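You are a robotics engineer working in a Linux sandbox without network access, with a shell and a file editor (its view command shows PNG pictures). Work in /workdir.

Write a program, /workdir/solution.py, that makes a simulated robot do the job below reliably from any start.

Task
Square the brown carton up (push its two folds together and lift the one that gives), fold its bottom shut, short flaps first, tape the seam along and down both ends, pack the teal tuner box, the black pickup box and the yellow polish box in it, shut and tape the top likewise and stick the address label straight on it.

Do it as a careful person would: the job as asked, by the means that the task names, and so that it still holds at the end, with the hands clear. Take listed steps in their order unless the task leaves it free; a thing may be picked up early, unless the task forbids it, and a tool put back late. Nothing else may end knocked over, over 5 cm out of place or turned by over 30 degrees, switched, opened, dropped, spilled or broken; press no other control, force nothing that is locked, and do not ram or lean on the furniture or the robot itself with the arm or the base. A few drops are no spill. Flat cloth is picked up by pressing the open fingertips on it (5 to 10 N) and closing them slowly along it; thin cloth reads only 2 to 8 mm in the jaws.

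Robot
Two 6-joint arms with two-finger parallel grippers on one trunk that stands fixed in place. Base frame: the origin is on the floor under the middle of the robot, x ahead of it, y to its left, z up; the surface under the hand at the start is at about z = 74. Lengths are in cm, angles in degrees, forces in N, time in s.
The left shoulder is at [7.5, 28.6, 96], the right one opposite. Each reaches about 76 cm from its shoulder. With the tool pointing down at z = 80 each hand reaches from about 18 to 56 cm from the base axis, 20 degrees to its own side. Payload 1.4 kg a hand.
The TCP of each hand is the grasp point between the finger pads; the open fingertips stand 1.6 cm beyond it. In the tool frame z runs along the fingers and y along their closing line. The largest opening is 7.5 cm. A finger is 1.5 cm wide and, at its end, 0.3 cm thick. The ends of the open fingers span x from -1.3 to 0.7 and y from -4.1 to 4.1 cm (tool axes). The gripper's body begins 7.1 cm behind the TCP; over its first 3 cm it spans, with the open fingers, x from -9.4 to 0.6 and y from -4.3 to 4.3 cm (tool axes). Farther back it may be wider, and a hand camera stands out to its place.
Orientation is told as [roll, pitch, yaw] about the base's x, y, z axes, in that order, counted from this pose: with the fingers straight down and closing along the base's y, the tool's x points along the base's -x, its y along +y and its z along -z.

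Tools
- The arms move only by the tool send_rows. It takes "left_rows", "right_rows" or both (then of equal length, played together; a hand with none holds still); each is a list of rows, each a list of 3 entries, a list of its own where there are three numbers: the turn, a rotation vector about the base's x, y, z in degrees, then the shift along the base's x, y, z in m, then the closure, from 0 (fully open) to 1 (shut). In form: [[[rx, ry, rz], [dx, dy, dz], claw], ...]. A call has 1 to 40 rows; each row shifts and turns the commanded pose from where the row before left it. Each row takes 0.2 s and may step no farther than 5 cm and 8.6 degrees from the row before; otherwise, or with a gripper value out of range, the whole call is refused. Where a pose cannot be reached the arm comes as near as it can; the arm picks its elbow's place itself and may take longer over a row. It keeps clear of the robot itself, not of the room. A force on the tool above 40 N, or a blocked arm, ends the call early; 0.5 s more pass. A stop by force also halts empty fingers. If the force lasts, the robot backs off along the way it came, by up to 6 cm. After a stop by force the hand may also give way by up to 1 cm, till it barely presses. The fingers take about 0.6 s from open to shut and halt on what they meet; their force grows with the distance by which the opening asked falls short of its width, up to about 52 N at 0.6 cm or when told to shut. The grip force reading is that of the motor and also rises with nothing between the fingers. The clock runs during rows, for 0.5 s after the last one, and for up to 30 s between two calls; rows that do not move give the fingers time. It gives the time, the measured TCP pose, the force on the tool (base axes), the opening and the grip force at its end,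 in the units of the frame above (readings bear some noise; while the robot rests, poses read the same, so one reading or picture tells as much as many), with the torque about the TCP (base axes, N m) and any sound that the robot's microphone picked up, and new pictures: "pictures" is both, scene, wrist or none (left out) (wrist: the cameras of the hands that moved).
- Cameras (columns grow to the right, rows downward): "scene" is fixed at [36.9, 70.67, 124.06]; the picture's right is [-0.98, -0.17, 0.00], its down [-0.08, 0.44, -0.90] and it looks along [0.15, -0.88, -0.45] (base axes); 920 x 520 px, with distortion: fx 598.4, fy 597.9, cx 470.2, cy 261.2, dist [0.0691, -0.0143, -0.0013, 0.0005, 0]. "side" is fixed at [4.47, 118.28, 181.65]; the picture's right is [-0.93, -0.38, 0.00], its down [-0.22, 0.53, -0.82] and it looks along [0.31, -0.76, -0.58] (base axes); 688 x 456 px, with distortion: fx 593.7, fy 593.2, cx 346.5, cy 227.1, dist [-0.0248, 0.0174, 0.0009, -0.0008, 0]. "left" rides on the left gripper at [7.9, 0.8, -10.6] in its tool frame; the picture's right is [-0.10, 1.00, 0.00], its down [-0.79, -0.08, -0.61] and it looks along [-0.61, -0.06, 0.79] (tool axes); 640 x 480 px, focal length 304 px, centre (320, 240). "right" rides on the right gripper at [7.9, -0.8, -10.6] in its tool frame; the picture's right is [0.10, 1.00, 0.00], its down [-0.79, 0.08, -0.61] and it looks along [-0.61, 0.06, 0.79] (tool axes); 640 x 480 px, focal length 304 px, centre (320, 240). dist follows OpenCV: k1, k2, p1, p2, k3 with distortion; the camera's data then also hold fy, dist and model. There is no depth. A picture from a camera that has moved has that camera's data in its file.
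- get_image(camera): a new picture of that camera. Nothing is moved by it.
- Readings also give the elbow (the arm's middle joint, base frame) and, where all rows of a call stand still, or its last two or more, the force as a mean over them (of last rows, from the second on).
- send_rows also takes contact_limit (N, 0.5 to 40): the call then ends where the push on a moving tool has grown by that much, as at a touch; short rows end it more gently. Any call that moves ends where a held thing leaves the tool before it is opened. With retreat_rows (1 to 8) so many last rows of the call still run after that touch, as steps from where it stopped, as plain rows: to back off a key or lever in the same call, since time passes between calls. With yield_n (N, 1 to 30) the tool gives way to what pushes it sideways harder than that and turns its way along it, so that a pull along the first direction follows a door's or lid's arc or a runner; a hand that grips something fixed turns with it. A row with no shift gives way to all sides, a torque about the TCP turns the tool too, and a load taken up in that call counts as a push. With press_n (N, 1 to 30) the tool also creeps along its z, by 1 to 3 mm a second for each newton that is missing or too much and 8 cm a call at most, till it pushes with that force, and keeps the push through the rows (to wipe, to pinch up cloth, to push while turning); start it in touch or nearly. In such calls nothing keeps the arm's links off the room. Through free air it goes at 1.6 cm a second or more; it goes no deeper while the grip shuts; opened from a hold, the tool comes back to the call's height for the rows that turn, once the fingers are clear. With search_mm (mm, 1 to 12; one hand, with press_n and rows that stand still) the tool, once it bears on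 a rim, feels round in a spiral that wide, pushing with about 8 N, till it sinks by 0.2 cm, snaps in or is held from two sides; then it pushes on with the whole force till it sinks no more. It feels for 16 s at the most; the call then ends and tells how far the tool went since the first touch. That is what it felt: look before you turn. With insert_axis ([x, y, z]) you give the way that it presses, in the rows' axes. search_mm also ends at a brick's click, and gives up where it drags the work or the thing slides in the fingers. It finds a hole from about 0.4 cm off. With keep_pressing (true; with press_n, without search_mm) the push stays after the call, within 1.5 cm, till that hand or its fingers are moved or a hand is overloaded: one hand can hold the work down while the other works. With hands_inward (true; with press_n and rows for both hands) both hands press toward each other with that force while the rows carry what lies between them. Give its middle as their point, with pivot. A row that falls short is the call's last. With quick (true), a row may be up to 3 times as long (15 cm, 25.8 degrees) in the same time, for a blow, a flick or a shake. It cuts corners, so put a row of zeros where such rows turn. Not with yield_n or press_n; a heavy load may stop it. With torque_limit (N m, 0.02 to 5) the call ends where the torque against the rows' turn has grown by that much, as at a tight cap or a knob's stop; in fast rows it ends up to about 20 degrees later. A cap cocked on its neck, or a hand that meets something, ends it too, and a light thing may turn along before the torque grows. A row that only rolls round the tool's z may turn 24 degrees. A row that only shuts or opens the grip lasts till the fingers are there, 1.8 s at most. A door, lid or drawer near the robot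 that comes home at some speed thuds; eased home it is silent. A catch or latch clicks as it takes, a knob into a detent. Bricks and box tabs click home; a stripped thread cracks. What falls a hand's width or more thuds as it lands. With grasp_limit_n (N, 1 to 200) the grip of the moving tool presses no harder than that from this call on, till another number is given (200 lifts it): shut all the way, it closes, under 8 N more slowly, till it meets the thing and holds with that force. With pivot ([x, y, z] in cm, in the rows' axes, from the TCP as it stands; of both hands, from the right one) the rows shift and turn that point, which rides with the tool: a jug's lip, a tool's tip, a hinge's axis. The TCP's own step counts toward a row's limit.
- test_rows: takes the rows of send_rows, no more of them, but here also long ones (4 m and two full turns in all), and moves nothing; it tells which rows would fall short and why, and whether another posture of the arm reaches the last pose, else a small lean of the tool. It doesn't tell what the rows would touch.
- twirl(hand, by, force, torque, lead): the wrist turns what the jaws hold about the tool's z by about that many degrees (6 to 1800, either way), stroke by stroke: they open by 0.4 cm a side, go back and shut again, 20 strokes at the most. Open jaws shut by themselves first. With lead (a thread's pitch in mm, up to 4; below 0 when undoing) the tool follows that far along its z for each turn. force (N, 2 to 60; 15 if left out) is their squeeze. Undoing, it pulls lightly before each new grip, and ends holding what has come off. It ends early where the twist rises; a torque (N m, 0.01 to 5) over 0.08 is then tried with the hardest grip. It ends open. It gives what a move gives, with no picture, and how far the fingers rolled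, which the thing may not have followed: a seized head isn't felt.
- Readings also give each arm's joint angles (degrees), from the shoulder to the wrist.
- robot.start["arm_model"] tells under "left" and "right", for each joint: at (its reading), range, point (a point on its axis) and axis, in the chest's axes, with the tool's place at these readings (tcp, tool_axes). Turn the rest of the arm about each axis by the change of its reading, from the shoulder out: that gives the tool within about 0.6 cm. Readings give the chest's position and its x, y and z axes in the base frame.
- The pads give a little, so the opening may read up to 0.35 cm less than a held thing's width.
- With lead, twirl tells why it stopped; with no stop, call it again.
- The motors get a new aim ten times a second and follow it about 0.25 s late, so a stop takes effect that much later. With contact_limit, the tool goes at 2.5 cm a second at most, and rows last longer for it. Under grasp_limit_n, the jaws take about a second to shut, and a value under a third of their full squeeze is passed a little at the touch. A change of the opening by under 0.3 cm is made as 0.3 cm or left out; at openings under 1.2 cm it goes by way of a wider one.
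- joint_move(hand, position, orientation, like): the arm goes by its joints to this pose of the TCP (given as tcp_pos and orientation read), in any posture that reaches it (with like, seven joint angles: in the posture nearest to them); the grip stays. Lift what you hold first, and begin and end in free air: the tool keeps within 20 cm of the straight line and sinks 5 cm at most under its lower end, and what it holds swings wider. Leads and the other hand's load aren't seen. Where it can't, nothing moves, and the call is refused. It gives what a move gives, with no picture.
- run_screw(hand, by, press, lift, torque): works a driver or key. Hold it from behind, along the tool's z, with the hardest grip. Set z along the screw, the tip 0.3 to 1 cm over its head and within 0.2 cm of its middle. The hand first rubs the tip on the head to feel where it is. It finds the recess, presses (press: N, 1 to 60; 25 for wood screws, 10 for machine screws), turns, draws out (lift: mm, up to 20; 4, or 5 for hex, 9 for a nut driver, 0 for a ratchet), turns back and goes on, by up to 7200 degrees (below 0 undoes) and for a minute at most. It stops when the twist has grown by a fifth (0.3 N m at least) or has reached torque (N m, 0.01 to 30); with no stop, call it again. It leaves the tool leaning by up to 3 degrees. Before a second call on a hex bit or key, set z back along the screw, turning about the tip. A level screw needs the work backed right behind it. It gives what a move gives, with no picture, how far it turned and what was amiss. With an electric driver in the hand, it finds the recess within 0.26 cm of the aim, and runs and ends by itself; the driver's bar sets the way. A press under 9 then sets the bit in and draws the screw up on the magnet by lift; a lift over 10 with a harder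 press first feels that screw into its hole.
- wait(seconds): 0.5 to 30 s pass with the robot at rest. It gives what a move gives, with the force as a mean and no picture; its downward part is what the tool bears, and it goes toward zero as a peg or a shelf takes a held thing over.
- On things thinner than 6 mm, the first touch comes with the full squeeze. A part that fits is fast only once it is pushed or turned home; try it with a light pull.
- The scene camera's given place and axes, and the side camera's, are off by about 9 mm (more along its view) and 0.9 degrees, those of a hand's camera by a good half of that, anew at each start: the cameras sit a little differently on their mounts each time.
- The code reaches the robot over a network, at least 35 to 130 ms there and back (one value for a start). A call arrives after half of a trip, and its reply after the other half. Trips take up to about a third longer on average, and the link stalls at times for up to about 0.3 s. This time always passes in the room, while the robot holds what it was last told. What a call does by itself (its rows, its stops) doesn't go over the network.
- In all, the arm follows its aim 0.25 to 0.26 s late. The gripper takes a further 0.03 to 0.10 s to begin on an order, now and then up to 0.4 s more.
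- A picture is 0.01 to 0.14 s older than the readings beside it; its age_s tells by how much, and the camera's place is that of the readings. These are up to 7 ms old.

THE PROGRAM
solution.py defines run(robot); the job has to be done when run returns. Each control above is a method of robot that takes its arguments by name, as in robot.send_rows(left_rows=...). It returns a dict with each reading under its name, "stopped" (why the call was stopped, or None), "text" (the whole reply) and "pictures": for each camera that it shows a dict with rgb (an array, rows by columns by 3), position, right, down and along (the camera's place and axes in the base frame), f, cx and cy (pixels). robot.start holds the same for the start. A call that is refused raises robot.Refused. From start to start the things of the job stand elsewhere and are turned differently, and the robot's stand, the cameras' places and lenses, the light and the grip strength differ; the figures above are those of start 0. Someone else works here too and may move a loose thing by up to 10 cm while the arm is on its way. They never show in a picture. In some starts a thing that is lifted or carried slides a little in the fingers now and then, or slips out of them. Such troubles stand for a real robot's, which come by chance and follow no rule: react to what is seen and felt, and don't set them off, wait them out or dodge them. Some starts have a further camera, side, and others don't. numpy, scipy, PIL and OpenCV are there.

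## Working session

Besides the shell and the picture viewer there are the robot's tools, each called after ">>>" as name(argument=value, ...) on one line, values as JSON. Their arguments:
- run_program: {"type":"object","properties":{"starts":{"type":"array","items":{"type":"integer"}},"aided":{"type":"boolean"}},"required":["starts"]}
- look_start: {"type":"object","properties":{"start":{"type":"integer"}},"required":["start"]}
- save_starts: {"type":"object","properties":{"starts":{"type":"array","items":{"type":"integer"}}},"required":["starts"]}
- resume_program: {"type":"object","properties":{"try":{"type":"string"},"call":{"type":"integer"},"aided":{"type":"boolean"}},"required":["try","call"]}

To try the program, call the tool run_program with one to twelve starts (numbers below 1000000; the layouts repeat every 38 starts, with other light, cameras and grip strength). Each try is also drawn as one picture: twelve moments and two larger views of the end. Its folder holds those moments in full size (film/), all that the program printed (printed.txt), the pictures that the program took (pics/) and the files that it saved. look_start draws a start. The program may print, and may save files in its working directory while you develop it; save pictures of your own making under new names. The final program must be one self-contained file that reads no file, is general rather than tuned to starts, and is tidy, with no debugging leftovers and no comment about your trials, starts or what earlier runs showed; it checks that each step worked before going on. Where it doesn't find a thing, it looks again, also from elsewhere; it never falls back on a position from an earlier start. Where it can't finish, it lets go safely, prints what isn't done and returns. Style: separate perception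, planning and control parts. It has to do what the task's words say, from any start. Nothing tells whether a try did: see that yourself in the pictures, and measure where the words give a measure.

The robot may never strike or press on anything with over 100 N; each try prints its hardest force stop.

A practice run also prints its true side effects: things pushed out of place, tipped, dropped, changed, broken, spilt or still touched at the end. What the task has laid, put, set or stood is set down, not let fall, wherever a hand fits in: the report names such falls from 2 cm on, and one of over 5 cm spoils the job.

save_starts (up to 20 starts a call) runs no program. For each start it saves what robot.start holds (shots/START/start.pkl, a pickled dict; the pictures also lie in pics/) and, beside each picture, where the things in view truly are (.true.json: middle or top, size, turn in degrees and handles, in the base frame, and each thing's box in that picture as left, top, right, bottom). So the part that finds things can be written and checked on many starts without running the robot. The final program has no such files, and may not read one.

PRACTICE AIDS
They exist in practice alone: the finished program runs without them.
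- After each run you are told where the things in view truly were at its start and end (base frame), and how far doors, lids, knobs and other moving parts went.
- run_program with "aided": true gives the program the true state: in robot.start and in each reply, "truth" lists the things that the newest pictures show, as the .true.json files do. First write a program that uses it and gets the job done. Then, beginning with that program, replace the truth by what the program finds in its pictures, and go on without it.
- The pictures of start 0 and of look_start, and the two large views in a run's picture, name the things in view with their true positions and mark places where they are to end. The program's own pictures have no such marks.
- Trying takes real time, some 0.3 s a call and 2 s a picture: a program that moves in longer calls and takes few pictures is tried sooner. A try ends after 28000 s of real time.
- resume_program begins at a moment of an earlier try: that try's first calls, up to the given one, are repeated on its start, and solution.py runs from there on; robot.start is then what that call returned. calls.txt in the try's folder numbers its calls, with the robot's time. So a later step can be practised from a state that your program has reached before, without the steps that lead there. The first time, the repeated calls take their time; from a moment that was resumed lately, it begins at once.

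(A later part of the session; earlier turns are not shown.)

```bash
cd /workdir; cat src/h3_taping.py src/f2_gun.py src/h9_job.py
```

```text
# ---------------------------------------------------------------- control: the tape gun

HANDLE_GAP = (1.4, 2.6)
GUN_PLAY = (1.3, 11.0)
BRACING = 0.65


class Taping(Skill):
    """Works the tape gun with the left hand."""

    held = TAPING_GRASP

    def grasp(self, over, around):
        """Shuts the jaws on the handle, unless the gun no longer lies where it did. Returns whether they hold it."""
        arms = self.arms
        arms.travel("left", over)
        if not self.eyes.stays(GUN, "left"):
            return False
        arms.move({"left": around}, 1.5)
        arms.settle("left")
        arms.grip("left", 0.0, grasp_limit_n=FULL_GRIP)
        if not self.holds():
            self.let_go(around, over)
        return self.holds()

    def holds(self):
        return HANDLE_GAP[0] < self.arms.gap("left") < HANDLE_GAP[1]

    def let_go(self, around, over):
        self.arms.move({"left": around}, rest=2)
        self.arms.move({"left": over}, 1.5)

    def swing(self, goals):
        """Drags the lying gun to one of some poses. Returns whether it did."""
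        aims, goal = plan_swing(self.room, self.eyes.places[GUN], goals, self.arms.posture("right"))
        if not self.grasp(*aims[:2]):
            return False
        self.arms.move({"left": aims[3:-2]}, 1.5)
        self.let_go(*aims[-2:])
        self.eyes.note(GUN, goal)
        self.eyes.refresh(GUN, "left")
        return True

    def pick_up(self):
        """Turns the gun on the table till it can be taken as taping needs it, and grips it."""
        for _ in range(7):
            parks, gun = plan_parks(self.room, self.eyes.table), self.eyes.places[GUN]
            if taking_ease(self.room, gun) < min(0.8, taking_ease(self.room, parks[0]) - 0.7):
                self.swing(parks)
            elif self.grasp(*taking_aims(gun)):
                self.carry(TAPING_GRASP)
                return self.room.blocks.pop(GUN)
        raise Trouble("the hand does not get hold of the tape gun")

    def sits(self, gripped):
        """Notes how the gun has slid in the jaws since a view of it. Returns whether it can still be worked with."""
        slip = self.eyes.slip(gripped)
        self.carry(TAPING_GRASP @ slip.inv())
        aims = sum(taping_strokes(self.eyes.carton, self.held).values(), [])
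        return self.holds() and np.less(slip.gap(Pose()), GUN_PLAY).all() and min(aim.margin("left") for aim in aims) > 0

    def bring(self):
        """Takes the gun to the carton's right wall. If it slips on the way, it is laid down and taken anew."""
        arms = self.arms
        for _ in range(6):
            try:
                self.pick_up()
                gripped = arms.look("left")
                arms.move({"left": arms.aim["left"].away(Z * 7)}, 1.2)
                if self.sits(gripped):
                    arms.travel("left", taping_strokes(self.eyes.carton, self.held)["near"][0])
                    if self.sits(gripped):
                        return
            except Halted:
                arms.come_off("left")
            if arms.load["left"] is None:
                self.eyes.refresh(GUN, "left")
            else:
                self.lay_down()
        raise Trouble("the tape gun keeps slipping in the hand")

    def carry(self, grasp):
        self.held, self.arms.load["left"], self.arms.weight["left"] = grasp, gun_load(grasp), (GUN_WEIGHT, grasp.inv()(GUN_MIDDLE))

    def lay_down(self):
        """Lays the gun on the table. If it has slid far in the jaws, the table sets it level again."""
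        arms, parks = self.arms, plan_parks(self.room, self.eyes.table)
        ways = [(k / 10 + share, share, gun) for k, gun in enumerate(parks) for share in (0, 0.5, 1)]
        _, share, park = min(ways, key=lambda way: way[0] + 10 * (taking_ease(self.room, way[2], self.held.toward(TAPING_GRASP, way[1])) < 0.3))
        over, around = taking_aims(park, self.held.toward(TAPING_GRASP, share))
        arms.travel("left", over.changed(gap=0.0))
        arms.settle("left")
        arms.move({"left": around.changed(gap=0.0, push=-Z * 3)}, 0.8)
        arms.unload("left")
        self.let_go(around, over)
        self.eyes.note(GUN, park)
        self.eyes.refresh(GUN, "left")

    def stroke(self, aims, strict=True):
        """Takes the roller through some aims, the right hand bracing the carton. Returns whether tape was heard to unroll."""
        arms, earlier = self.arms, len(self.arms.sounds)
        braces = [arms.aim["right"].changed(push=-Z * HOLD_FORCE - aim.push * vec(BRACING, BRACING, 0)) for aim in aims]
        arms.move({"left": aims, "right": braces}, 0.7)
        if strict and np.linalg.norm(arms.miss("left")) > 2.8:
            raise Trouble("the roller has left its track")
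        return "rip" in arms.sounds[earlier:]

    def tape(self, aside):
        """Tapes the seam while the right hand holds the flaps down; aside are its aims for making way.
        Returns for each end whether the tape was heard to stick all the way there."""
        holding = self.arms.pose("right").p
        self.bring()
        arms, strokes = self.arms, taping_strokes(self.eyes.carton, self.held)
        if np.linalg.norm(arms.pose("right").p - holding) > 0.7:
            raise Trouble("the carton has been pushed off its place")
        arms.settle("left", within=0.4)
        arms.move({"left": strokes["near"]}, 1.0)
        arms.settle("left")
        first = [self.stroke(strokes[name]) for name in ("start", "up", "over")][:2]
        arms.settle("left", within=0.25)
        for name in ("land", "on"):
            self.stroke(strokes[name])
        arms.move({"right": aside}, 1.0)
        for name in ("along", "beyond"):
            self.stroke(strokes[name])
        arms.settle("left", within=0.25)
        last = [self.stroke(strokes[name]) for name in ("meet", "down")]
        self.cut(strokes)
        arms.move({"right": aside[-2]}, 1.5)
        return all(first), all(last)

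    def cut(self, strokes):
        """Tips the blade on to the tape till it is heard to part."""
        for name in ("cut", "cut again", "cut again"):
            self.stroke(strokes[name], strict=False)
            if [sound for sound in self.arms.sounds if sound in ("rip", "snap")][-1:] != ["rip"]:
                return


# ---------------------------------------------------------------- planning: the tape gun

def handle_grasp(along, pitch, camera):
    """The tool's pose in the gun's frame, with the hand's camera toward the nose (1) or the handle's end (-1)."""
    return Pose((along, HANDLE_Y, -0.5), tool_axes(turn(Y, -pitch) @ -Z, X * camera))


TAPE_FORCE = 8.0
GUN_TILT = 7.0
TAPING_GRASP = handle_grasp(-6.0, 0, 1)
PARKS = [Pose((x, y, TABLE_Z + GUN_WIDTH / 2), turn(Z, heading)) @ Pose(-ROLL)
         for x, y, heading in itertools.product(range(32, 41, 2), range(22, 33, 2), (25, 32, 39, 46, 53))]


def gun_load(grasp):
    return placed(GUN_BALLS, grasp.inv())


def swing_poses(start, goal, count=6):
    """Poses of the lying gun on the way from one pose to another, turning about its roll."""
    hub = Pose(ROLL)
    return [(start @ hub).toward(goal @ hub, k / (count - 1)) @ hub.inv() for k in range(count)]


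def swing_options(poses):
    for along, pitch in itertools.product((-7.5, -9.0, -10.5), (20, 10, 0, -10, -20, -30)):
        aims = [Aim(pose @ handle_grasp(along, pitch, -1), gap=0.0) for pose in poses]
        first, last = aims[0].changed(gap=6.0), aims[-1].changed(gap=6.0)
        yield abs(pitch) / 40 + abs(along + 9) / 10, [first.away(Z * 6), first] + aims + [last, last.away(Z * 6)]


def plan_swing(room, start, goals, other):
    """The left hand's aims that drag the lying gun to the first of some poses that it can be brought to."""
    for goal in goals:
        poses = swing_poses(start, goal)
        if min(room.space(pose(GUN_BALLS[:, :3]), [GUN]) for pose in poses[1:]) < 2.0:
            continue
        touched = [[block.on(pose) for block in GUN_BLOCKS[:2]] for pose in poses[:1] * 2 + poses + poses[-1:] * 2]
        aims = room.rank("left", swing_options(poses), other, ignore=(GUN, "table"), touched=touched, least=0.1, enough=2.0)[1]
        if aims:
            return aims, goal
    raise Trouble("there is no room to turn the tape gun")


def taking_aims(gun, grasp=TAPING_GRASP):
    around = Aim(gun @ grasp, gap=6.0)
    return [around.away(Z * 6), around]


def taking_ease(room, gun, grasp=TAPING_GRASP):
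    return min(room.ease("left", aim, ignore=(GUN, "table")) for aim in taking_aims(gun, grasp))


def park_worth(room, table, gun):
    """How well the gun lies on the table, clear of other things, and to hand for taping."""
    place = min(room.space(gun(GUN_BALLS[:, :3]), [GUN]) - 2.1, -table.distances(gun(GUN_MIDDLE) - Z * 10) - 1.5)
    return place if place < 0 else min(place, taking_ease(room, gun))


def plan_parks(room, table):
    """The poses in which the gun may lie for the left hand to take it up for taping, the best first."""
    return sorted(PARKS, key=lambda gun: np.linalg.norm(gun(ROLL)[:2] - (36, 28)) / 30 - park_worth(room, table, gun))[:12]


def gun_on(carton, along, height, handle, tilt):
    """The gun with its roller at a place over the seam, its handle raised by an angle from the way it goes and tilted to the left."""
    nose = turn(Y, -handle) @ -X
    axes = carton.pose.R @ turn(X, -tilt) @ np.column_stack([nose, np.cross(Y, nose), Y])
    return Pose(carton.pose(along, 0, height) - axes @ ROLLER, axes)


def roller_aim(carton, grasp, along, height, handle, ahead=0.0, up=0.0):
    """The left hand's aim that puts the roller at a place over the seam and presses it ahead and up.
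    Beside the right wall the gun leans away from the other arm."""
    gun = gun_on(carton, along, height, handle, np.interp(along, (-10, -1), (GUN_TILT, 0)))
    return Aim(gun @ grasp, carton.pose.R @ vec(ahead, 0, up), grasp.inv()(ROLLER), 0.0)


def taping_strokes(carton, grasp=TAPING_GRASP):
    """The aims of the strokes that lay the tape up the right wall, along the seam and down the left wall, and cut it.
    The gun comes to a high carton from the side, under the other arm, and to a low one from above, clear of the robot's chest."""
    end, top, press = WALL_HALF[0] + CARD / 2 + ROLLER_RADIUS, SHUT_HEIGHT + ROLLER_RADIUS, TAPE_FORCE
    coming = [(-end - 3, 0.6, 88)] if carton.below == OPEN_HEIGHT else [(-end - 2.5, 6.5, 88), (-end - 1.0, 3.0, 88)]
    strokes = {"near": coming + [(-end - 0.6, 0.6, 88)],
               "start": [(-end, 0.6, 88, press)],
               "up": [(-end, 0.2, 88, press), (-end, 4.4, 88, press)],
               "over": [(-end - 0.4, 4.4, 88), (-end - 0.4, top + 1.5, 88), (-9.3, top + 1.2, 88)],
               "land": [(-9.3, top, 88), (-9.3, top, 88, 0, -press)],
               "on": [(-6.8, top, 86, 0, -press - 1)],
               "along": [(-1, top, 68, 0, -press - 1), (5, top, 52, 0, -press), (9.9, top, 42, 0, -press)],
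               "beyond": [(9.9, top + 0.7, 42), (end + 0.9, top + 0.7, 38), (end + 0.8, 4.2, 36)],
               "meet": [(end, 4.2, 36), (end, 4.2, 36, -press)],
               "down": [(end, 0.3, 36, -press)],
               "cut": [(end, -0.7, 38, -4), (end, -0.7, 58, -4), (end + 3, -0.2, 52)],
               "cut again": [(end + 0.5, 0.3, 46), (end, 0.3, 46, -5), (end, 0.3, 62, -5), (end + 3, 0.3, 52)]}
    return {name: [roller_aim(carton, grasp, *station) for station in stations] for name, stations in strokes.items()}


def gun_sweep(strokes, *names):
    return Sweep([aim.posture("left", gun_load(TAPING_GRASP)) for name in names for aim in strokes[name]])


def rank_hold(room, carton, far):
    """The ease with which the right hand holds the flaps down, clear of the gun's first strokes, and its aims for that."""
    strokes, stations = taping_strokes(carton), hold_stations(far)
    touched = [carton.blocks(90, np.add(angles, 8)) for _, angles, _ in stations[:1] + stations + stations[-1:]]
    others = [None] * len(stations) + [gun_sweep(strokes, "near", "up", "over", "on"), gun_sweep(strokes, "on")]
    return room.rank("right", hold_options(carton, stations), others, ignore=[CARTON], touched=touched, least=0.0, enough=2.5)


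def plan_hold(room, carton, far):
    """The right hand's aims that hold the flaps down and those that make way, clear of the left hand's strokes with the gun."""
    strokes, hold = taping_strokes(carton), rank_hold(room, carton, far)[1]
    if hold is None or min(aim.margin("left") for aims in strokes.values() for aim in aims) < 3:
        raise Trouble("the carton stands where it cannot be taped")
    others = [gun_sweep(strokes, "on")] * 2 + [gun_sweep(strokes, "along", "beyond", "down", "cut")]
    return hold[:-1], hold[-1:] + room.choose("right", aside_options(carton, hold[-1]), others, ignore=[CARTON], least=0.0, enough=3.0)


WORK_PLACES = ((43.5, -1, 38), (41, -1, 38), (41, 2, 38), (43.5, -4, 36), (43.5, 2, 41), (41, 5, 39), (39.5, 2, 39), (39.5, -1, 39),
               (41, 0.5, 41), (41, -0.5, 42), (40.3, 0.5, 42))
FOLDING_DRIFT = Pose((-1.2, 0, 0), turn(Z, -2))


def plan_work_place(room, table, below):
    """The level frame at which a carton of some height is folded and taped: well on the table, with room to take the gun,
    for its strokes and for the hand that holds the flaps."""
    def worth(frame):
        carton, folded = standing(frame, below), standing(frame @ FOLDING_DRIFT, below)
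        then, aims = room.having(CARTON, [carton.hull(SHUT_HEIGHT)]), sum(taping_strokes(carton).values(), [])
        return min(min(room.clearance(aim.posture("left", gun_load(TAPING_GRASP)), ignore=(GUN, CARTON, "table")) for aim in aims),
                   room.space(outline(carton.hull()), [CARTON]) / 2 + 0.5, -table.distances(frame.p - Z * 19) - 8.5,
                   max(park_worth(then, table, gun) for gun in PARKS) + 0.5, rank_hold(room, folded, 48)[0] + 0.7, 2.0)

    return max((Pose((x, y, TABLE_Z), turn(Z, heading)) for x, y, heading in WORK_PLACES), key=worth)


# ---------------------------------------------------------------- the job

class Job:
    def __init__(self, robot):
        self.eyes = Eyes(Arms(robot, Room()))
        self.arms, self.room = self.eyes.arms, self.eyes.room
        self.squaring, self.carrying, self.folding = Squaring(self.eyes), Carrying(self.eyes), Folding(self.eyes)
        self.taping, self.packing, self.labelling = Taping(self.eyes), Packing(self.eyes), Labelling(self.eyes)
        self.bench = self.gun_home = self.taped = None

    def do(self, step, tries=3):
        """Does a step; after a mishap the hands let go, and it is begun again from what is seen then."""
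        for attempt in range(tries):
            try:
                return step(again=attempt > 0)
            except Exception:
                self.let_go()
                if attempt == tries - 1:
                    raise

    def let_go(self):
        """Takes the hands clear of the work, and sets down what they carry. Flaps that they held may spring up."""
        arms = self.arms
        self.packing.back_out()
        for hand in SIDE:
            arms.come_off(hand)
        if self.eyes.carton and CARTON not in self.eyes.places:
            self.eyes.expect(self.eyes.carton)
        for hand in ("right", "left") * 2:
            try:
                if hand == "left" and arms.load[hand] is not None:
                    self.taping.lay_down()
                arms.rest(hand)
            except Trouble:
                arms.come_off(hand)

    def look_round(self, again):
        self.eyes.survey()
        self.bench, self.gun_home = plan_work_place(self.room, self.eyes.table, OPEN_HEIGHT), self.eyes.places[GUN]

    def square_up(self, again):
        self.squaring.true_up(self.squaring.square() if CARTON in self.eyes.places else self.eyes.frame)

    def stand_up(self, again):
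        eyes = self.eyes
        if again:
            eyes.inspect(standing_forms(OPEN_HEIGHT, UPRIGHT) + LYING_FORMS, eyes.frame.toward(self.bench, 0.5))
        if not eyes.carton.stands:
            self.carrying.stand_up(self.bench)
        self.carrying.shift(self.bench)

    def fold(self, again):
        if again:
            self.eyes.standing(*FLAP_STATES)
            if self.eyes.flaps[1].max() < BENT:
                self.carrying.shift(self.bench)
        self.folding.fold()

    def tape(self, again):
        if again:
            if self.arms.load["left"] is not None:
                self.taping.lay_down()
            self.eyes.standing(HALF_SHUT, SHUT)
            self.carrying.lift_to(self.bench, HALF_SHUT, SHUT)
            if GUN not in self.room.blocks:
                self.eyes.note(GUN, self.eyes.seek(GUN))
        else:
            self.arms.sounds.clear()
            self.taped = np.zeros(sum(TAPE_CELLS), bool)
        aside = self.folding.hold_down("rip" in self.arms.sounds)
        first, last = self.taping.tape(aside)
        self.taping.lay_down()
        self.taped = self.eyes.tape(self.taped | np.repeat((first, False, last), TAPE_CELLS))
        if not self.taped.all():
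            raise Trouble("the tape does not lie along the whole seam and down both ends")

    def turn_over(self, again):
        if again:
            self.eyes.inspect(TURNING_FORMS, self.bench)
        self.bench = plan_work_place(self.room, self.eyes.table, SHUT_HEIGHT)
        if self.eyes.carton.below == OPEN_HEIGHT:
            self.carrying.turn_over(self.bench)
        self.carrying.shift(self.bench)

    def pack(self, again):
        if again:
            self.eyes.standing(UPRIGHT)
        for name in BOXES:
            self.packing.pack(name)
        self.eyes.standing(UPRIGHT)
        self.carrying.lift_to(self.bench, UPRIGHT)

    def label(self, again):
        eyes, labelling = self.eyes, self.labelling
        spot = None
        if again and not labelling.held:
            eyes.standing(SHUT)
            spot = eyes.label()
        if spot is None:
            self.arms.rest("left")
            if not labelling.held:
                labelling.peel()
            spot = labelling.lay()
        labelling.press(spot)
        spot = eyes.label()
        if spot is None or abs(wrap(spot.yaw - eyes.carton.pose.yaw, 180)) > 8:
            raise Trouble("the label does not lie straight on the carton")

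    def tidy_up(self, again):
        self.taping.swing([self.gun_home])
        for hand in SIDE:
            self.arms.rest(hand)


def run(robot):
    job = Job(robot)
    steps = [("finding the things", job.look_round), ("squaring the carton up", job.square_up), ("standing it on end", job.stand_up),
             ("folding its bottom", job.fold), ("taping its bottom", job.tape), ("turning it over", job.turn_over),
             ("packing the boxes", job.pack), ("folding its top", job.fold), ("taping its top", job.tape),
             ("sticking the label on", job.label), ("putting the tape gun back", job.tidy_up)]
    for k, (name, step) in enumerate(steps):
        try:
            job.do(step)
        except Exception as trouble:
            print(f"Stopped while {name}: {trouble}. Not done: {', '.join(name for name, _ in steps[k:])}.")
            return
    print("The carton is packed, taped and labelled.")
```

```bash
cd /workdir; cat cv.sh; cat src/x_dev.py | head -120; cat exp/e41.py; cat dev.py
```

```text
#!/bin/bash
# cv.sh RUN START FROMSTEP [TOSTEP]: compact log
f=/workdir/runs/$1_start$2/log.txt
awk -v a="== $3 " -v b="== $4 " 'index($0,a)==1{p=1} index($0,b)==1&&b!="==  "{if(p)exit} p' $f | grep -v "agree \[" | { if [ -z "$ALL" ]; then grep -v "^#"; else cat; fi; } | cut -c1-${W:-170}


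# ---- development helpers (not part of the final program)
import resource, time, pickle, os, sys, traceback
np.set_printoptions(precision=1, suppress=True, linewidth=200)
_LOG = open("log.txt", "w")
def log(*a):
    print(*[round(float(x), 2) if isinstance(x, (float, np.floating)) else x for x in a], file=_LOG, flush=True)
_KINDS = {c.__name__: c for c in (Pose, Block, Drum, Aim, ArmModel, Carton)}
def plain(o):
    if type(o).__name__ in _KINDS: return {"__k": type(o).__name__, **{k: plain(v) for k, v in vars(o).items()}}
    if isinstance(o, dict): return {k: plain(v) for k, v in o.items()}
    if isinstance(o, (list, tuple)): return type(o)(plain(v) for v in o)
    return o
def unplain(o):
    if isinstance(o, dict) and "__k" in o:
        r = object.__new__(_KINDS[o["__k"]]); vars(r).update({k: unplain(v) for k, v in o.items() if k != "__k"}); return r
    if isinstance(o, dict): return {k: unplain(v) for k, v in o.items()}
    if isinstance(o, (list, tuple)): return type(o)(unplain(v) for v in o)
    return o
def _data(o): return {k: plain(v) for k, v in vars(o).items() if k not in ("robot", "room", "arms", "eyes", "reply", "random", "views", "things") and not isinstance(v, Skill) and not callable(v) or isinstance(v, Pose)}
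def _parts(job): return dict(job=job, arms=job.arms, room=job.room, eyes=job.eyes, **{k: v for k, v in vars(job).items() if isinstance(v, Skill)})
class Spy:
    def __init__(s, robot):
        s.robot, s.start, s.Refused, s.n, s.truth, s.arms, s.wall, s.offset = robot, robot.start, robot.Refused, 0, {}, None, None, np.zeros(3)
        s.take(robot.start); s.dump = open("replies.pkl", "wb"); s.shots = open("shots.pkl", "wb"); s.pics = 0
    def take(s, r):
        for t in r.get("truth", []) or []:
            s.truth[t["name"]] = dict(t, n=s.n)
            if t["name"].endswith("wall"): s.axis = np.array(t["axis"]); s.wall = round(180 - t["now"], 1) if "back" in t["name"] else t["now"]
    def get_image(s, **k):
        r = s.robot.get_image(**k); s.n += 1; s.take(r); return r
    def wait(s, **k):
        s.n += 1; return s.robot.wait(**k)
    def send_rows(s, **k):
        r = s.robot.send_rows(**k); s.n += 1; s.take(r)
        pickle.dump((s.n, {a: b for a, b in r.items() if a != "pictures"}, dict(s.truth)), s.dump); s.dump.flush()
        line = f"#{s.n} t{r['t']:.0f}"
        for h in SIDE:
            if h + "_rows" in k:
                P = s.arms.models[h].tool(np.delete(np.array(r[h + "_joint angles"], float), 2))
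                line += f" {h[0]} {P(FINGERTIP)} F{np.linalg.norm(r[h + '_force']):.0f} g{r[h + '_finger_gap']}"
        extra = [l[:160] for l in r["text"].split("\n") if l and not l.startswith(("t:", "left_", "right_", "chest", "left joints", "right joints", "truth", "stops so far"))]
        log(line, "w", s.wall, r["stopped"] or "", *extra)
        return r
    def carton(s):
        c = s.truth["brown carton"]; ey = -unit(s.axis); ex = turn(Z, c["yaw"]) @ X; ex = unit(ex - ey * (ex @ ey)); ez = np.cross(ex, ey)
        w = math.radians(s.wall)
        return Pose(np.array(c["centre"]) + s.offset + ez * (0.17 + 8 * math.sin(w)) + ex * 8 * math.cos(w), np.column_stack([ex, -ez, ey]))
    def state(s, cam="scene"):
        if cam: s.get_image(camera=cam)
        T = s.truth
        if "brown carton" not in T or s.wall is None: return
        K = s.carton(); now = lambda end: [round(T.get(f"brown carton {w} {end} flap", {}).get("now", -99)) for w in ("left", "right", "front", "back")]
        log("   TRUE", K.p, round(K.yaw % 180, 1), "up", round(math.degrees(math.acos(np.clip(K.R[2, 2], -1, 1)))), "wall", s.wall, "B", now("bottom"), "T", now("top"))
def watch(cls, name, after=None, before=None):
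    f = getattr(cls, name)
    def g(self, *a, **k):
        if before: before(self, *a, **k)
        r = f(self, *a, **k)
        if after: after(self, r, *a, **k)
        return r
    setattr(cls, name, g)
def watch_fn(name, after):
    f = globals()[name]
    def g(*a, **k):
        t = time.process_time(); r = f(*a, **k); after(r, time.process_time() - t, *a, **k); return r
    globals()[name] = g
TRUE_NAMES = {CARTON: ("brown carton", 0, 360), GUN: ("red tape gun", 0, 360), LABEL: ("address label", 90, 360), **{n: (n, 0, 180) for n in BOXES}}
def rig(robot, resume=None):
    spy = Spy(robot); job = Job(spy); spy.arms = job.arms
    if resume:
        state = pickle.load(open("/workdir/runs/" + resume + ".pkl", "rb")); spy.n, spy.offset = state["n"], state["offset"]; spy.truth = {**state["truth"], **spy.truth}
        for k, o in _parts(job).items(): vars(o).update(unplain(state.get(k, {})))
    def shot(arms, v, *a, **k):
        pickle.dump(dict(n=spy.n, hand=v.hand, readings=v.readings, gap=v.gap, balls=v.balls, f=v.f, centre=v.centre, errors=arms.models[v.hand].errors,
                         jpg=cv2.imencode(".png", v.rgb)[1] if spy.n < 0 else None, truth=dict(spy.truth), offset=spy.offset), spy.shots); spy.shots.flush()
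    watch(Arms, "look", shot)
    def noted(eyes, r, name, pose):
        tn, dy, per = TRUE_NAMES[name]; t = spy.truth.get(tn)
        if t: log("   note", name, pose.p[:2], round(pose.yaw), "err", (pose.p - t["centre"] - spy.offset)[:2], round(wrap(pose.yaw - t["yaw"] - dy, per), 1))
    watch(Eyes, "note", noted)
    watch(Eyes, "slip", lambda eyes, r, v: log("   slip", r.p, round(r.gap(Pose())[1], 1), "roller", (TAPING_GRASP @ r @ TAPING_GRASP.inv())(ROLLER) - ROLLER))
    watch(Eyes, "label", lambda eyes, r: log("   label seen", r and (eyes.carton.pose.inv()(r.p), round(wrap(r.yaw - eyes.carton.pose.yaw, 180), 1))))
    def surveyed(eyes, r):
        d = [eyes.places[n].p - spy.truth[t[0]]["centre"] for n, t in TRUE_NAMES.items() if t[0] in spy.truth]
        if d: spy.offset = np.median(d, axis=0) * (1, 1, 0)
        log("   offset", spy.offset, "table", eyes.table.corners()[0, :2], [np.round(m.errors[:6], 1) for m in eyes.arms.models.values()])
    watch(Eyes, "survey", surveyed)
    watch_fn("find_leaflet", lambda r, t, views, table: pickle.dump((dict(leaflet=(r.p, r.R), table=table.corners()[0, :2]), spy.truth), open("world.pkl", "wb")))
    def fitted(r, t, forms, guess, views, *a):
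        K = r[1].pose; log("   SEEN", K.p, round(K.yaw % 180, 1), "shear", r[1].shear, r[2].astype(int).ravel(), "agree", r[3], "views", len(views), "cpu", t); spy.state(None)
    watch_fn("fit_carton", fitted)
    def mishap(job):
        e = sys.exc_info()[1]; log("!  MISHAP", e, [f"{f.name}:{f.lineno}" for f in traceback.extract_tb(e.__traceback__)[1:]]); spy.state()
    watch(Job, "let_go", before=mishap)
    watch(Eyes, "tape", lambda eyes, r, *a: (log("   TAPE", np.max(CONTRASTS, axis=0).round(2).tolist(), "views", len(CONTRASTS)), CONTRASTS.clear()))
    CONTRASTS = []; watch_fn("tape_contrasts", lambda r, t, *a: CONTRASTS.append(r))
    watch(Fit, "agreement", lambda fit, r, pose: spy.n > 45 and len(fit.shape.spots) and log("   agree", np.round(np.array(r) * 100)))
    return spy, job
TRIES = 3
def play(spy, job, steps):
    for step in steps.split():
        pickle.dump(dict({k: _data(o) for k, o in _parts(job).items()}, n=spy.n, offset=spy.offset, truth=spy.truth), open(f"{step}.pkl", "wb"))
        log("==", step, "from call", spy.n, "cpu", round(time.process_time()), "MB", resource.getrusage(0).ru_maxrss // 1024)
        try: job.do(getattr(job, step.rstrip("2")), TRIES)
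        except Trouble as e:
            log("!! TROUBLE", e, [f"{f.name}:{f.lineno}" for f in traceback.extract_tb(e.__traceback__)[1:]]); print("trouble in", step, e); spy.state(); return False
        except Exception:
            log(traceback.format_exc()); raise
    pickle.dump(dict({k: _data(o) for k, o in _parts(job).items()}, n=spy.n, offset=spy.offset, truth=spy.truth), open("end.pkl", "wb"))
    log("== end from call", spy.n, "cpu", round(time.process_time())); print("all done"); return True
ALL = "look_round square_up stand_up fold tape turn_over pack fold2 tape2 label tidy_up"
DETAIL = False
def hooks(spy, job):
    watch(Squaring, "spread", lambda s, r: (log("   spread", r), spy.state()))
    watch_fn("plan_clamp", lambda r, t, *a: log("   clamp", *[np.round(10 * unit(a[3].push) @ a[3].pose.R) for a in r[0].values()], "->", r[1].pose.p[:2], round(r[1].pose.yaw), "cpu", t))
    watch_fn("plan_shift", lambda r, t, room, c, places: log("   shift", r[0], c.pose.p[:2], round(c.pose.yaw), "->", r[2].pose.p[:2], round(r[2].pose.yaw), "tool z", r[1]["about"][0].pose.R[:, 2], "cpu", t))
    watch_fn("plan_standing_up", lambda r, t, room, c, goal: log("   rear", r[0], c.pose.p[:2], round(c.pose.yaw + 180), "->", r[2].pose.p[:2], round(r[2].pose.yaw), "tool z", r[1]["about"][0].pose.R[:, 2], "cpu", t))
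    watch_fn("plan_swing", lambda r, t, *a: log("   swing", r[1](ROLL)[:2], round(r[1].yaw), "cpu", t))
    watch_fn("rank_hold", lambda r, t, room, c, far: r[1] and sys._getframe(2).f_code.co_name == "plan_hold" and log("   hold ease", r[0], "lean", round(math.degrees(math.acos(-r[1][-2].pose.R[2, 2])))))
    watch_fn("plan_work_place", lambda r, t, *a: log("   bench", r.p[:2], round(r.yaw), "cpu", t))
    for name in ("span", "far_flap", "near_flap", "hold_down"):
        watch(Folding, name, lambda s, r, *a, name=name: (log("   after", name, *[s.arms.miss(h) for h in SIDE]), spy.state()))
    watch(Taping, "stroke", lambda s, r, aims, **k: (log("   stroke miss", s.eyes.carton.pose.R.T @ s.arms.miss("left"), "R", s.eyes.carton.pose.R.T @ s.arms.miss("right"), "felt", s.eyes.carton.pose.R.T @ s.arms.felt("left")), spy.state() if DETAIL else 0))
    watch(Packing, "put_in", lambda s, r, name, aims: name in spy.truth and log("   in carton", name, s.eyes.carton.pose.inv()(spy.truth[name]["centre"] + spy.offset), spy.truth[name].get("tilt")))
    def label(s, r, *a):
        spy.get_image(camera="scene"); t = spy.truth.get("address label"); K = s.eyes.carton.pose
        if t: log("   label", K.inv()(t["centre"] + spy.offset), wrap(t["yaw"] + 90 - K.yaw, 180), t.get("tilt"))
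    for name in ("peel", "lay", "press"): watch(Labelling, name, label)
# offline helpers
import json, pickle, glob, os, sys
for _f in ('a_kin','b_body','c_calib','c_view','d_things','e_fit','e_things','f_plan','f2_asquare','f2_flaps','f2_gun','f2_clamp','f2_boxes','g_ctl','g_eyes'): exec(open(f'/workdir/src/{_f}.py').read())
np.set_printoptions(precision=2, suppress=True, linewidth=200)
def load(path):
    d=json.load(open(path[:-4]+'.json')); d['rgb']=cv2.imread(path)[:,:,::-1].copy(); return d
def campose(d):
    M=np.array([d['right'],d['down'],d['along']],float).T
    return Pose(d['position'],Rotation.from_matrix(M).as_matrix())
def proj(d,pts,P=None):
    P=P or campose(d); c=P.inv()(np.asarray(pts,float))
    return np.stack([d['f']*c[...,0]/c[...,2]+d['cx'],d['f']*c[...,1]/c[...,2]+d['cy']],-1)
def truth(i):
    th={}
    for f in glob.glob(f'/workdir/shots/{i}/pics/*.true.json'):
        for t in json.load(open(f))['things']: th[t['name']]=t
    return th
def draw(im,uv,col=(255,0,0),closed=True):
    cv2.polylines(im,[np.round(np.asarray(uv)*16).astype(np.int32)],closed,col,1,cv2.LINE_AA,4)
def save(im,name='/workdir/pics/m.png'): cv2.imwrite(name,im[:,:,::-1])
def grid(ims,cols,w=None):
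    if w: ims=[cv2.resize(i,(w,int(i.shape[0]*w/i.shape[1])),interpolation=cv2.INTER_AREA) for i in ims]
    h=max(i.shape[0] for i in ims); ww=max(i.shape[1] for i in ims); rows=(len(ims)+cols-1)//cols
    M=np.zeros((rows*h,cols*ww,3),np.uint8)
    for k,i in enumerate(ims): M[(k//cols)*h:(k//cols)*h+i.shape[0],(k%cols)*ww:(k%cols)*ww+i.shape[1]]=i
    return M
CAL35 = {"left": [1.13, 0.67, -0.4, -1.34, -0.39, 0.25, -0.31, -0.08, -0.2, 0.37, 0.11, 0.01, -0.06, -0.95], "right": [-0.48, 0.64, 0.02, 1.0, 1.12, -4.56, 0.05, 0.21, 0.12, 0.08, 0.16, -0.14, -0.4, -1.23]}
def replies(run):
    f=open(f'/workdir/runs/{run}/replies.pkl','rb'); out=[]
    while True:
        try: out.append(pickle.load(f))
        except EOFError: return out
def projd(d,pts):
    c=campose(d).inv()(np.asarray(pts,float))
    return cv2.projectPoints(c,np.zeros(3),np.zeros(3),np.array([[d['f'],0,d['cx']],[0,d.get('fy',d['f']),d['cy']],[0,0,1]]),np.array(d.get('dist',[0]*5),float))[0][:,0]
def why(room, hand, aim, other=None, load=None, touched=(), ignore=(), lim=2):
    if joint_margin(hand, aim.pose) < -50: return 'far'
    p = aim.posture(hand, load); pts, rad = p.outline[:, :3], p.outline[:, 3]
    g = {f'{n}'[:6]+str(k): (b.distances(pts) - rad) for n, bs in list(room.blocks.items()) + [('t',touched)] if n not in ignore for k, b in enumerate(bs)}
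    g = {n: (round(float(d.min()), 1), int(d.argmin())) for n, d in g.items() if d.min() < lim}
    if joint_margin(hand, aim.pose)<5*lim: g['q']=p.q.round().astype(int).tolist()
    if ball_gap(p.front, p.upper_arm) - 1.5<lim: g['own']=round(ball_gap(p.front, p.upper_arm) - 1.5, 1)
    if other and ball_gap(p.bulk, other.bulk)<lim: g['other']=round(ball_gap(p.bulk, other.bulk), 1)
    return g
def true_carton(T):
    c = T["brown carton"]; w = [t for n, t in T.items() if n.endswith("wall")]
    w = T.get("brown carton left wall") or w[0]
    ey = -unit(w["axis"]); ang = 180 - w["now"] if "back" in w["name"] else w["now"]
    ex = turn(Z, c["yaw"]) @ X; ex = unit(ex - ey * (ex @ ey)); ez = np.cross(ex, ey); a = math.radians(ang)
    return Pose(np.array(c["centre"]) + ez * (0.17 + 8 * math.sin(a)) + ex * 8 * math.cos(a), np.column_stack([ex, -ez, ey]))
def tool_of(r, h): return ArmModel(h, CAL35[h]).tool(np.delete(np.array(r[h + "_joint angles"], float), 2))
STARTS69=(1,3,8,12,14,21,23,28,29,33,34,37)
def survey(run):
    data,T=pickle.load(open(f'/workdir/runs/{run}/survey.pkl','rb')); fs=sorted(glob.glob(f'/workdir/runs/{run}/pics/*.png'))
    fs=[f for f in fs if not os.path.basename(f).startswith('000') and f.endswith(('left.png','right.png'))][:len(data)]
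    return [View(h,dict(rgb=cv2.imread(f)[:,:,::-1],f=ff,cx=c[0]+.5,cy=c[1]+.5),q,7.5,ArmModel(h),(),31) for (h,q,ff,c),f in zip(data,fs)],T

def calibrated(s,run='069'):
    V,T=survey(f'{run}_start{s}'); e,poses,pts=pickle.load(open(f'/workdir/runs/{run}_start{s}/cal.pkl','rb'))
    for v,(p,R) in zip(V,poses): v.pose=Pose(p,R); v.mask(ArmModel(v.hand,e[v.hand]))
    return V,T,{h:ArmModel(h,e[h]) for h in e},pts

def overlay(v,shape,pose,zoom=None,size=400,screens=()):
    r,sp=shape.shown(v,pose,screens); P=v.project(pose(shape.rims[r])); ok=v.sees(pose(shape.rims[r]))
    Q=P[ok] if ok.sum()>3 else P; c=np.clip((Q.min(0)+Q.max(0))/2,0,(640,480)); half=min(320,(Q.max(0)-Q.min(0)).max()/2+12); k=size/2/half
    im=np.where(v.free[...,None]>0,v.rgb,v.rgb//2+np.uint8([0,0,90]))
    im=cv2.warpAffine(im,np.array([[k,0,size/2-k*c[0]],[0,k,size/2-k*c[1]]]),(size,size),flags=cv2.INTER_CUBIC)
    for p in (P-c)*k+size/2: cv2.circle(im,tuple(np.rint(np.clip(p,-999,9999)*4).astype(int).tolist()),4,(0,255,0),-1,cv2.LINE_AA,2)
    return im

def ortho(V,P,xr,yr,res=0.1,stat=np.nanmedian):
    xs,ys=np.meshgrid(np.arange(*xr,res),np.arange(yr[1],yr[0],-res)); G=P(np.stack([xs,ys,xs*0],-1)); st=[]
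    for v in V:
        uv=v.project(G).astype(np.float32); ok=cv2.remap(v.free,uv[...,0],uv[...,1],0)>0; im=cv2.remap(v.rgb,uv[...,0],uv[...,1],1).astype(np.float32); im[~ok]=np.nan; st.append(im)
    import warnings; warnings.simplefilter('ignore')
    return np.nan_to_num(stat(st,0)).astype(np.uint8)
def gridl(im,xr,yr,res,step=2):
    for x in range(int(np.ceil(xr[0]/step))*step,int(xr[1]),step):
        u=int((x-xr[0])/res); im[:6,u]=255; cv2.putText(im,str(x),(u-6,18),0,.35,(255,255,255))
    for y in range(int(np.ceil(yr[0]/step))*step,int(yr[1]),step):
        u=int((yr[1]-y)/res)-1; im[u,:6]=255; cv2.putText(im,str(y),(8,u+3),0,.35,(255,255,255))
    return im
def layout(i):
    """true poses of a layout; table and leaflet from a survey where there is one"""
    T=truth(i)
    for run in sorted(glob.glob(f'/workdir/runs/*_start{i}/survey.pkl')): T={**pickle.load(open(run,'rb'))[1],**T}
    worlds=[pickle.load(open(p,'rb')) for p in sorted(p for k in (0,38) for p in glob.glob(f'/workdir/runs/*_start{i+k}/world.pkl'))[:1]]
    for F,t in worlds: T={**t,**T}
    f=lambda n,z,dy=0: Pose((*T[n]['centre'][:2],TABLE_Z+z),turn(Z,T[n]['yaw']+dy)) if n in T else None
    W={CARTON:f('brown carton',0),GUN:f('red tape gun',2.9),LABEL:f('address label',7.5,90),**{n:f(n,BOXES[n][2]/2) for n in BOXES}}
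    p=f'/workdir/runs/069_start{i}/found.pkl'
    for F in [pickle.load(open(p,'rb'))] if os.path.exists(p) else [w[0] for w in worlds]: W['leaflet']=Pose(*F['leaflet']); W['table']=F['table']
    if 'table' not in W: W['table']=(W[LABEL].p[0]-37.5,W[LABEL].p[1]-14)
    return W

def filled(i):
    W=layout(i); e=W['table']
    if W[CARTON] is None: W[CARTON]=Pose((e[0]+14,e[1]+57,TABLE_Z),turn(Z,-90))
    if W[GUN] is None: W[GUN]=Pose((e[0]+20,e[1]+77,TABLE_Z+2.9),turn(Z,2))
    return W

def room_of(W):
    room=Room()
    for n in THINGS: room.put(n,W[n])
    e=W.get('table',(W[GUN].p[0]-20,W[GUN].p[1]-77)); room.bound(Block(Pose((e[0]+50,e[1]+100,54)),(100,200,40)),W.get('leaflet',Pose((e[0]+41,e[1]+49,74))),W[GUN]); return room
FULL=[i for i in range(38) if all(layout(i)[n] is not None for n in THINGS)]
def state(run, step):
    G={}; exec(open('/workdir/src/x_dev.py').read().split('def _data')[0].replace('open("log.txt", "w")','None'), globals())
    return unplain(pickle.load(open(f'/workdir/runs/{run}/{step}.pkl','rb')))
def tools(run, step, n):
    M=state(run,step)['arms']['models']; r=[x for x in replies(run) if x[0]==n][0][1]
    return {h:M[h].tool(np.delete(np.array(r[h+'_joint angles'],float),2)) for h in SIDE}, r

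def shots(run):
    f=open(f'/workdir/runs/{run}/shots.pkl','rb'); out=[]
    files=[p for p in sorted(glob.glob(f'/workdir/runs/{run}/pics/*.png')) if p.endswith(('left.png','right.png')) and not os.path.basename(p).startswith('000')]
    while True:
        try: out.append(pickle.load(f))
        except EOFError: return list(zip(out[::-1], files[::-1]))[::-1]
def view_of(d, p):
    return View(d['hand'], dict(rgb=cv2.imread(p)[:,:,::-1], f=d['f'], cx=d['centre'][0]+.5, cy=d['centre'][1]+.5), d['readings'], d['gap'], ArmModel(d['hand'], d['errors']), d['balls'])

def true_gun(g, guess, off):
    from scipy.optimize import least_squares
    c=np.array(g['centre'])+off; h=np.array(g['handles'][0])+off
    def res(w):
        R=from_rotvec(w)@guess.R
        return np.r_[(c+R@vec(-8.7,-1.7,0)-h)/0.05, (math.degrees(math.acos(R[2,2]))-g['tilt'])/0.5, wrap(Pose(R=R).yaw-g['yaw'])*math.hypot(R[0,0],R[1,0])/0.5, w/50]
    s=least_squares(res,np.zeros(3)); return Pose(c,from_rotvec(s.x)@guess.R), s.cost
```

```bash
cd /workdir; cat src/g_ctl.py
```

```text
# ---------------------------------------------------------------- control: moving the arms

OTHER = {"left": "right", "right": "left"}
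JOINT_LAG = vec(0.07, 0.12, 0.08, 0.33, 0.27, 0.32)
JOINT_DROOP = vec(-0.07, 0.13, -0.02, -0.04, -0.05, -0.05)


class Arms:
    """Moves both arms in true coordinates, by way of their models."""

    def __init__(self, robot, room):
        self.robot, self.room, self.reply = robot, room, robot.start
        self.models = {hand: ArmModel(hand) for hand in SIDE}
        self.opening = {hand: self.gap(hand) for hand in SIDE}
        self.load = {hand: None for hand in SIDE}
        self.weight = {hand: (0.0, FINGERTIP) for hand in SIDE}
        self.lag = {hand: JOINT_DROOP for hand in SIDE}
        self.command, self.aim, self.trim, self.sounds, self.stopped = {}, {}, {}, [], set()
        for hand in SIDE:
            self.rebase(hand)

    def rebase(self, hand):
        """Finds the command that the robot holds for an arm from where that stands, if it presses on nothing."""
        q = self.readings(hand)
        self.command[hand] = forward(hand, q + np.degrees(self.carrying(hand, q) / JOINT_STIFFNESS) + self.lag[hand] - JOINT_DROOP)
        self.trim[hand], self.aim[hand] = np.zeros(6), Aim(self.pose(hand), gap=self.opening[hand])

    def recalibrate(self, models):
        self.models = models
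        for hand in SIDE:
            self.aim[hand] = Aim(self.pose(hand), gap=self.opening[hand])

    def readings(self, hand):
        return np.delete(np.array(self.reply[hand + "_joint angles"], float), 2)

    def angles(self, hand):
        """The readings, less what the gears give under the tool's load."""
        q = self.readings(hand)
        if not (self.weight[hand][0] or hand in self.aim and self.aim[hand].push.any()):
            return q
        own = weight_torques(hand, q)
        borne = np.radians(inverse(hand, self.command[hand]) - q - self.lag[hand] + JOINT_DROOP) * JOINT_STIFFNESS
        return q + gear_errors(own - borne) - gear_errors(own)

    def pose(self, hand):
        return self.models[hand].tool(self.angles(hand))

    def gap(self, hand):
        return float(self.reply[hand + "_finger_gap"])

    def force(self, hand):
        return np.array(self.reply[hand + "_force"], float)

    def posture(self, hand):
        return Posture(hand, inverse(hand, self.pose(hand)), self.gap(hand), self.load[hand])

    def carrying(self, hand, q):
        weight, middle = self.weight[hand]
        return joint_torques(hand, q, Z * weight, forward(hand, q)(middle))

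    def commands_for(self, hand, track):
        """The poses to command so that the soft, rubbing joints follow a list of aims."""
        commands, last = [self.command[hand]], self.models[hand].readings(self.aim[hand].pose)
        for aim in track:
            q = self.models[hand].readings(aim.pose)
            self.lag[hand], last = np.clip(self.lag[hand] + q - last, -JOINT_LAG, JOINT_LAG), q
            torques = joint_torques(hand, q, aim.push, forward(hand, q)(aim.point)) + self.carrying(hand, q)
            q = q + torques * JOINT_GIVE + self.lag[hand] + self.trim[hand] - JOINT_DROOP
            commands.append(forward(hand, np.clip(q, JOINT_LOW + 0.7, JOINT_HIGH - 0.7)))
        return commands

    def send(self, rows, options):
        """Returns whether all the rows ran."""
        try:
            self.reply = self.robot.send_rows(**rows, **options)
        except self.robot.Refused:
            return False
        self.sounds += (self.reply.get("heard") or "").replace(",", " ").split()
        return not self.reply["stopped"] and "out of reach" not in self.reply["text"]

    def play(self, tracks, **options):
        """Plays lists of aims, one aim a row."""
        commands = {hand: self.commands_for(hand, track) for hand, track in tracks.items()}
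        rows = {hand: [] for hand in tracks}
        for k in range(len(next(iter(tracks.values())))):
            steps = {hand: (poses[k + 1].p - poses[k].p, rotvec(poses[k + 1].R @ poses[k].R.T)) for hand, poses in commands.items()}
            parts = int(max(max(np.linalg.norm(shift) / 4.8, np.linalg.norm(spin) / 8.3) for shift, spin in steps.values())) + 1
            for hand, (shift, spin) in steps.items():
                if tracks[hand][k].gap is not None:
                    self.opening[hand] = tracks[hand][k].gap
                claw = float(np.clip(1 - self.opening[hand] / FULL_GAP, 0, 1))
                rows[hand] += [[(spin / parts).tolist(), (shift / parts / 100).tolist(), claw]] * parts
        count = len(next(iter(rows.values())))
        calls = math.ceil(count / 40)
        for k in range(calls):
            part = slice(k * count // calls, (k + 1) * count // calls)
            if not self.send({hand + "_rows": rows[hand][part] for hand in rows}, options):
                for hand in tracks:
                    self.opening[hand] = FULL_GAP * (1 - rows[hand][part][0][2])
                self.take_stock(tracks)
                raise Halted(f"the {' or '.join(tracks)} arm was stopped")
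        for hand, track in tracks.items():
            self.command[hand], self.aim[hand] = commands[hand][-1], track[-1].changed(gap=self.opening[hand])

    def take_stock(self, moved):
        """Notes what a stop has changed, in the hands that moved and in the one that it names."""
        why = self.reply["stopped"] or ""
        for hand in SIDE:
            if f"({hand} hand): the held thing left" in why:
                self.unload(hand)
            if hand in moved or f"({hand} hand)" in why:
                self.rebase(hand)
        self.stopped = set(SIDE)

    def move(self, goals, pace=2.5, rest=0, **options):
        """Moves along straight lines through a pose or aim, or a list of them, for each hand; pace is in cm a row."""
        goals = {hand: [g if isinstance(g, Aim) else Aim(g) for g in (goal if isinstance(goal, list) else [goal])]
                 for hand, goal in goals.items()}
        tracks = {hand: [self.aim[hand]] for hand in goals}
        for k in range(max(map(len, goals.values()))):
            legs = {hand: (tracks[hand][-1], aims[min(k, len(aims) - 1)]) for hand, aims in goals.items()}
            length = max(max(a.pose.gap(b.pose)[0], a.pose.gap(b.pose)[1] / 3, np.linalg.norm(a.push - b.push) / 5)
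                         for a, b in legs.values())
            count = max(1, math.ceil(length / pace))
            for hand, (a, b) in legs.items():
                tracks[hand] += [a.toward(b, (n + 1) / count) for n in range(count)]
        self.play({hand: track[1:] + track[-1:] * rest for hand, track in tracks.items()}, **options)

    def grip(self, hand, gap, **options):
        self.play({hand: [self.aim[hand].changed(gap=gap)] * 2}, **options)

    def withdraw(self, hand, distance):
        """Draws a hand back along its fingers, and up or inward as far as its arm needs."""
        aim, other = self.aim[hand], self.posture(OTHER[hand])
        goals = [aim.away(unit(Z * up - Y * SIDE[hand] * inward - aim.pose.R[:, 2]) * distance)
                 for up, inward in ((0, 0), (0, 0.3), (0.4, 0.3), (0.4, 0.6), (0.8, 0.9))]
        self.move({hand: max(goals, key=lambda goal: min(1.5, self.room.ease(hand, goal, other, ignore=[CARTON])))}, 2.0)

    def travel(self, hand, goal, ignore=(), pace=4.0):
        """Takes one arm to an aim by a free way."""
        if joint_margin(hand, goal.pose) < 1:
            raise Trouble(f"a place is out of the {hand} arm's reach")
        way = [inverse(hand, self.aim[hand].pose)]
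        way += self.room.route(hand, way[0], inverse(hand, goal.pose), max(self.gap(hand), goal.gap or 0),
                               self.posture(OTHER[hand]), self.load[hand], ignore)
        track = []
        for a, b in zip(way, way[1:]):
            shift, spin = forward(hand, a).gap(forward(hand, b))
            count = math.ceil(max(shift * 1.1, spin / 1.9, np.abs(b - a).max() / 2) / pace + 0.01)
            track += [Aim(forward(hand, a + (b - a) * (n + 1) / count)) for n in range(count)]
        track[len(track) // 3:] = [aim.changed(gap=goal.gap) for aim in track[len(track) // 3:]]
        self.trim[hand] = np.zeros(6)
        self.play({hand: track + [goal]})
        if hand in self.stopped and self.load[hand] is None:
            self.stopped.remove(hand)
            self.rebase(hand)
            self.move({hand: goal})

    def rest(self, hand):
        if np.greater(self.aim[hand].pose.gap(REST[hand].pose), (1, 3)).any():
            self.travel(hand, REST[hand])

    def unload(self, hand):
        self.load[hand], self.weight[hand] = None, (0.0, FINGERTIP)

    def come_off(self, hand):
        """Draws a hand out of whatever it is at. It lets go first, unless it carries something."""
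        if self.gap(hand) < 1.0:
            self.unload(hand)
        with contextlib.suppress(Halted):
            self.relax(hand)
        with contextlib.suppress(Halted):
            if self.load[hand] is None and self.opening[hand] < self.gap(hand) - 0.1:
                self.grip(hand, min(FULL_GAP, self.gap(hand) + 2.0))
        aim, other = self.aim[hand], self.posture(OTHER[hand])
        ways = [unit(Z * up - aim.pose.R[:, 2] * back) for up, back in ((1, 1), (0.3, 1), (1, 0), (1, -0.5), (0, 1))]
        goals = [aim.away(way * distance) for distance in (8, 4) for way in ways]
        for goal in sorted(goals, key=lambda goal: -min(1.5, self.room.ease(hand, goal, other, self.load[hand], [CARTON])))[:3]:
            with contextlib.suppress(Halted):
                return self.move({hand: goal}, 1.5)

    def place(self, hand):
        return self.pose(hand)(self.aim[hand].point)

    def miss(self, hand):
        return self.place(hand) - self.aim[hand].place

    def relax(self, hand):
        """Stops a hand's push, where it is."""
        self.move({hand: self.aim[hand].away(self.miss(hand))}, 1.0)

    def strain(self, hand):
        q = self.readings(hand)
        carried = np.degrees(self.carrying(hand, q) / JOINT_STIFFNESS)
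        return inverse(hand, self.command[hand]) - q - carried - self.trim[hand] - self.lag[hand] + JOINT_DROOP

    def felt(self, hand):
        """The force with which the tool pushes, from how far the joints give way."""
        q = self.readings(hand)
        give = [np.degrees(joint_torques(hand, q, axis, forward(hand, q)(self.aim[hand].point)) / JOINT_STIFFNESS) for axis in (X, Y, Z)]
        return np.linalg.lstsq((np.array(give) / JOINT_LAG).T, self.strain(hand) / JOINT_LAG, rcond=None)[0]

    def stray(self, hand):
        """By how much a hand misses its aim, other than along its push."""
        miss, push = self.miss(hand), self.aim[hand].push
        return miss - push * (push @ miss) / max(push @ push, 1e-6)

    def settle(self, *hands, within=0.15):
        """Makes up for what is left of the joints' friction and of a load's weight."""
        for _ in range(3):
            off = [hand for hand in hands if np.linalg.norm(self.stray(hand)) > within]
            if not off:
                return
            for hand in off:
                goal = self.aim[hand].pose.shifted(self.miss(hand) - self.stray(hand))
                self.trim[hand] = np.clip(self.trim[hand] + 0.7 * (inverse(hand, goal) - inverse(hand, self.pose(hand))), -4, 4)
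            self.play({hand: [self.aim[hand]] for hand in off})

    def look(self, hand, slack=9):
        picture = self.robot.get_image(camera=hand)["pictures"][hand]
        in_the_way = np.vstack([self.posture(OTHER[hand]).bulk, self.posture(hand).upper_arm])
        return View(hand, picture, self.angles(hand), self.gap(hand), self.models[hand], in_the_way, slack)
```

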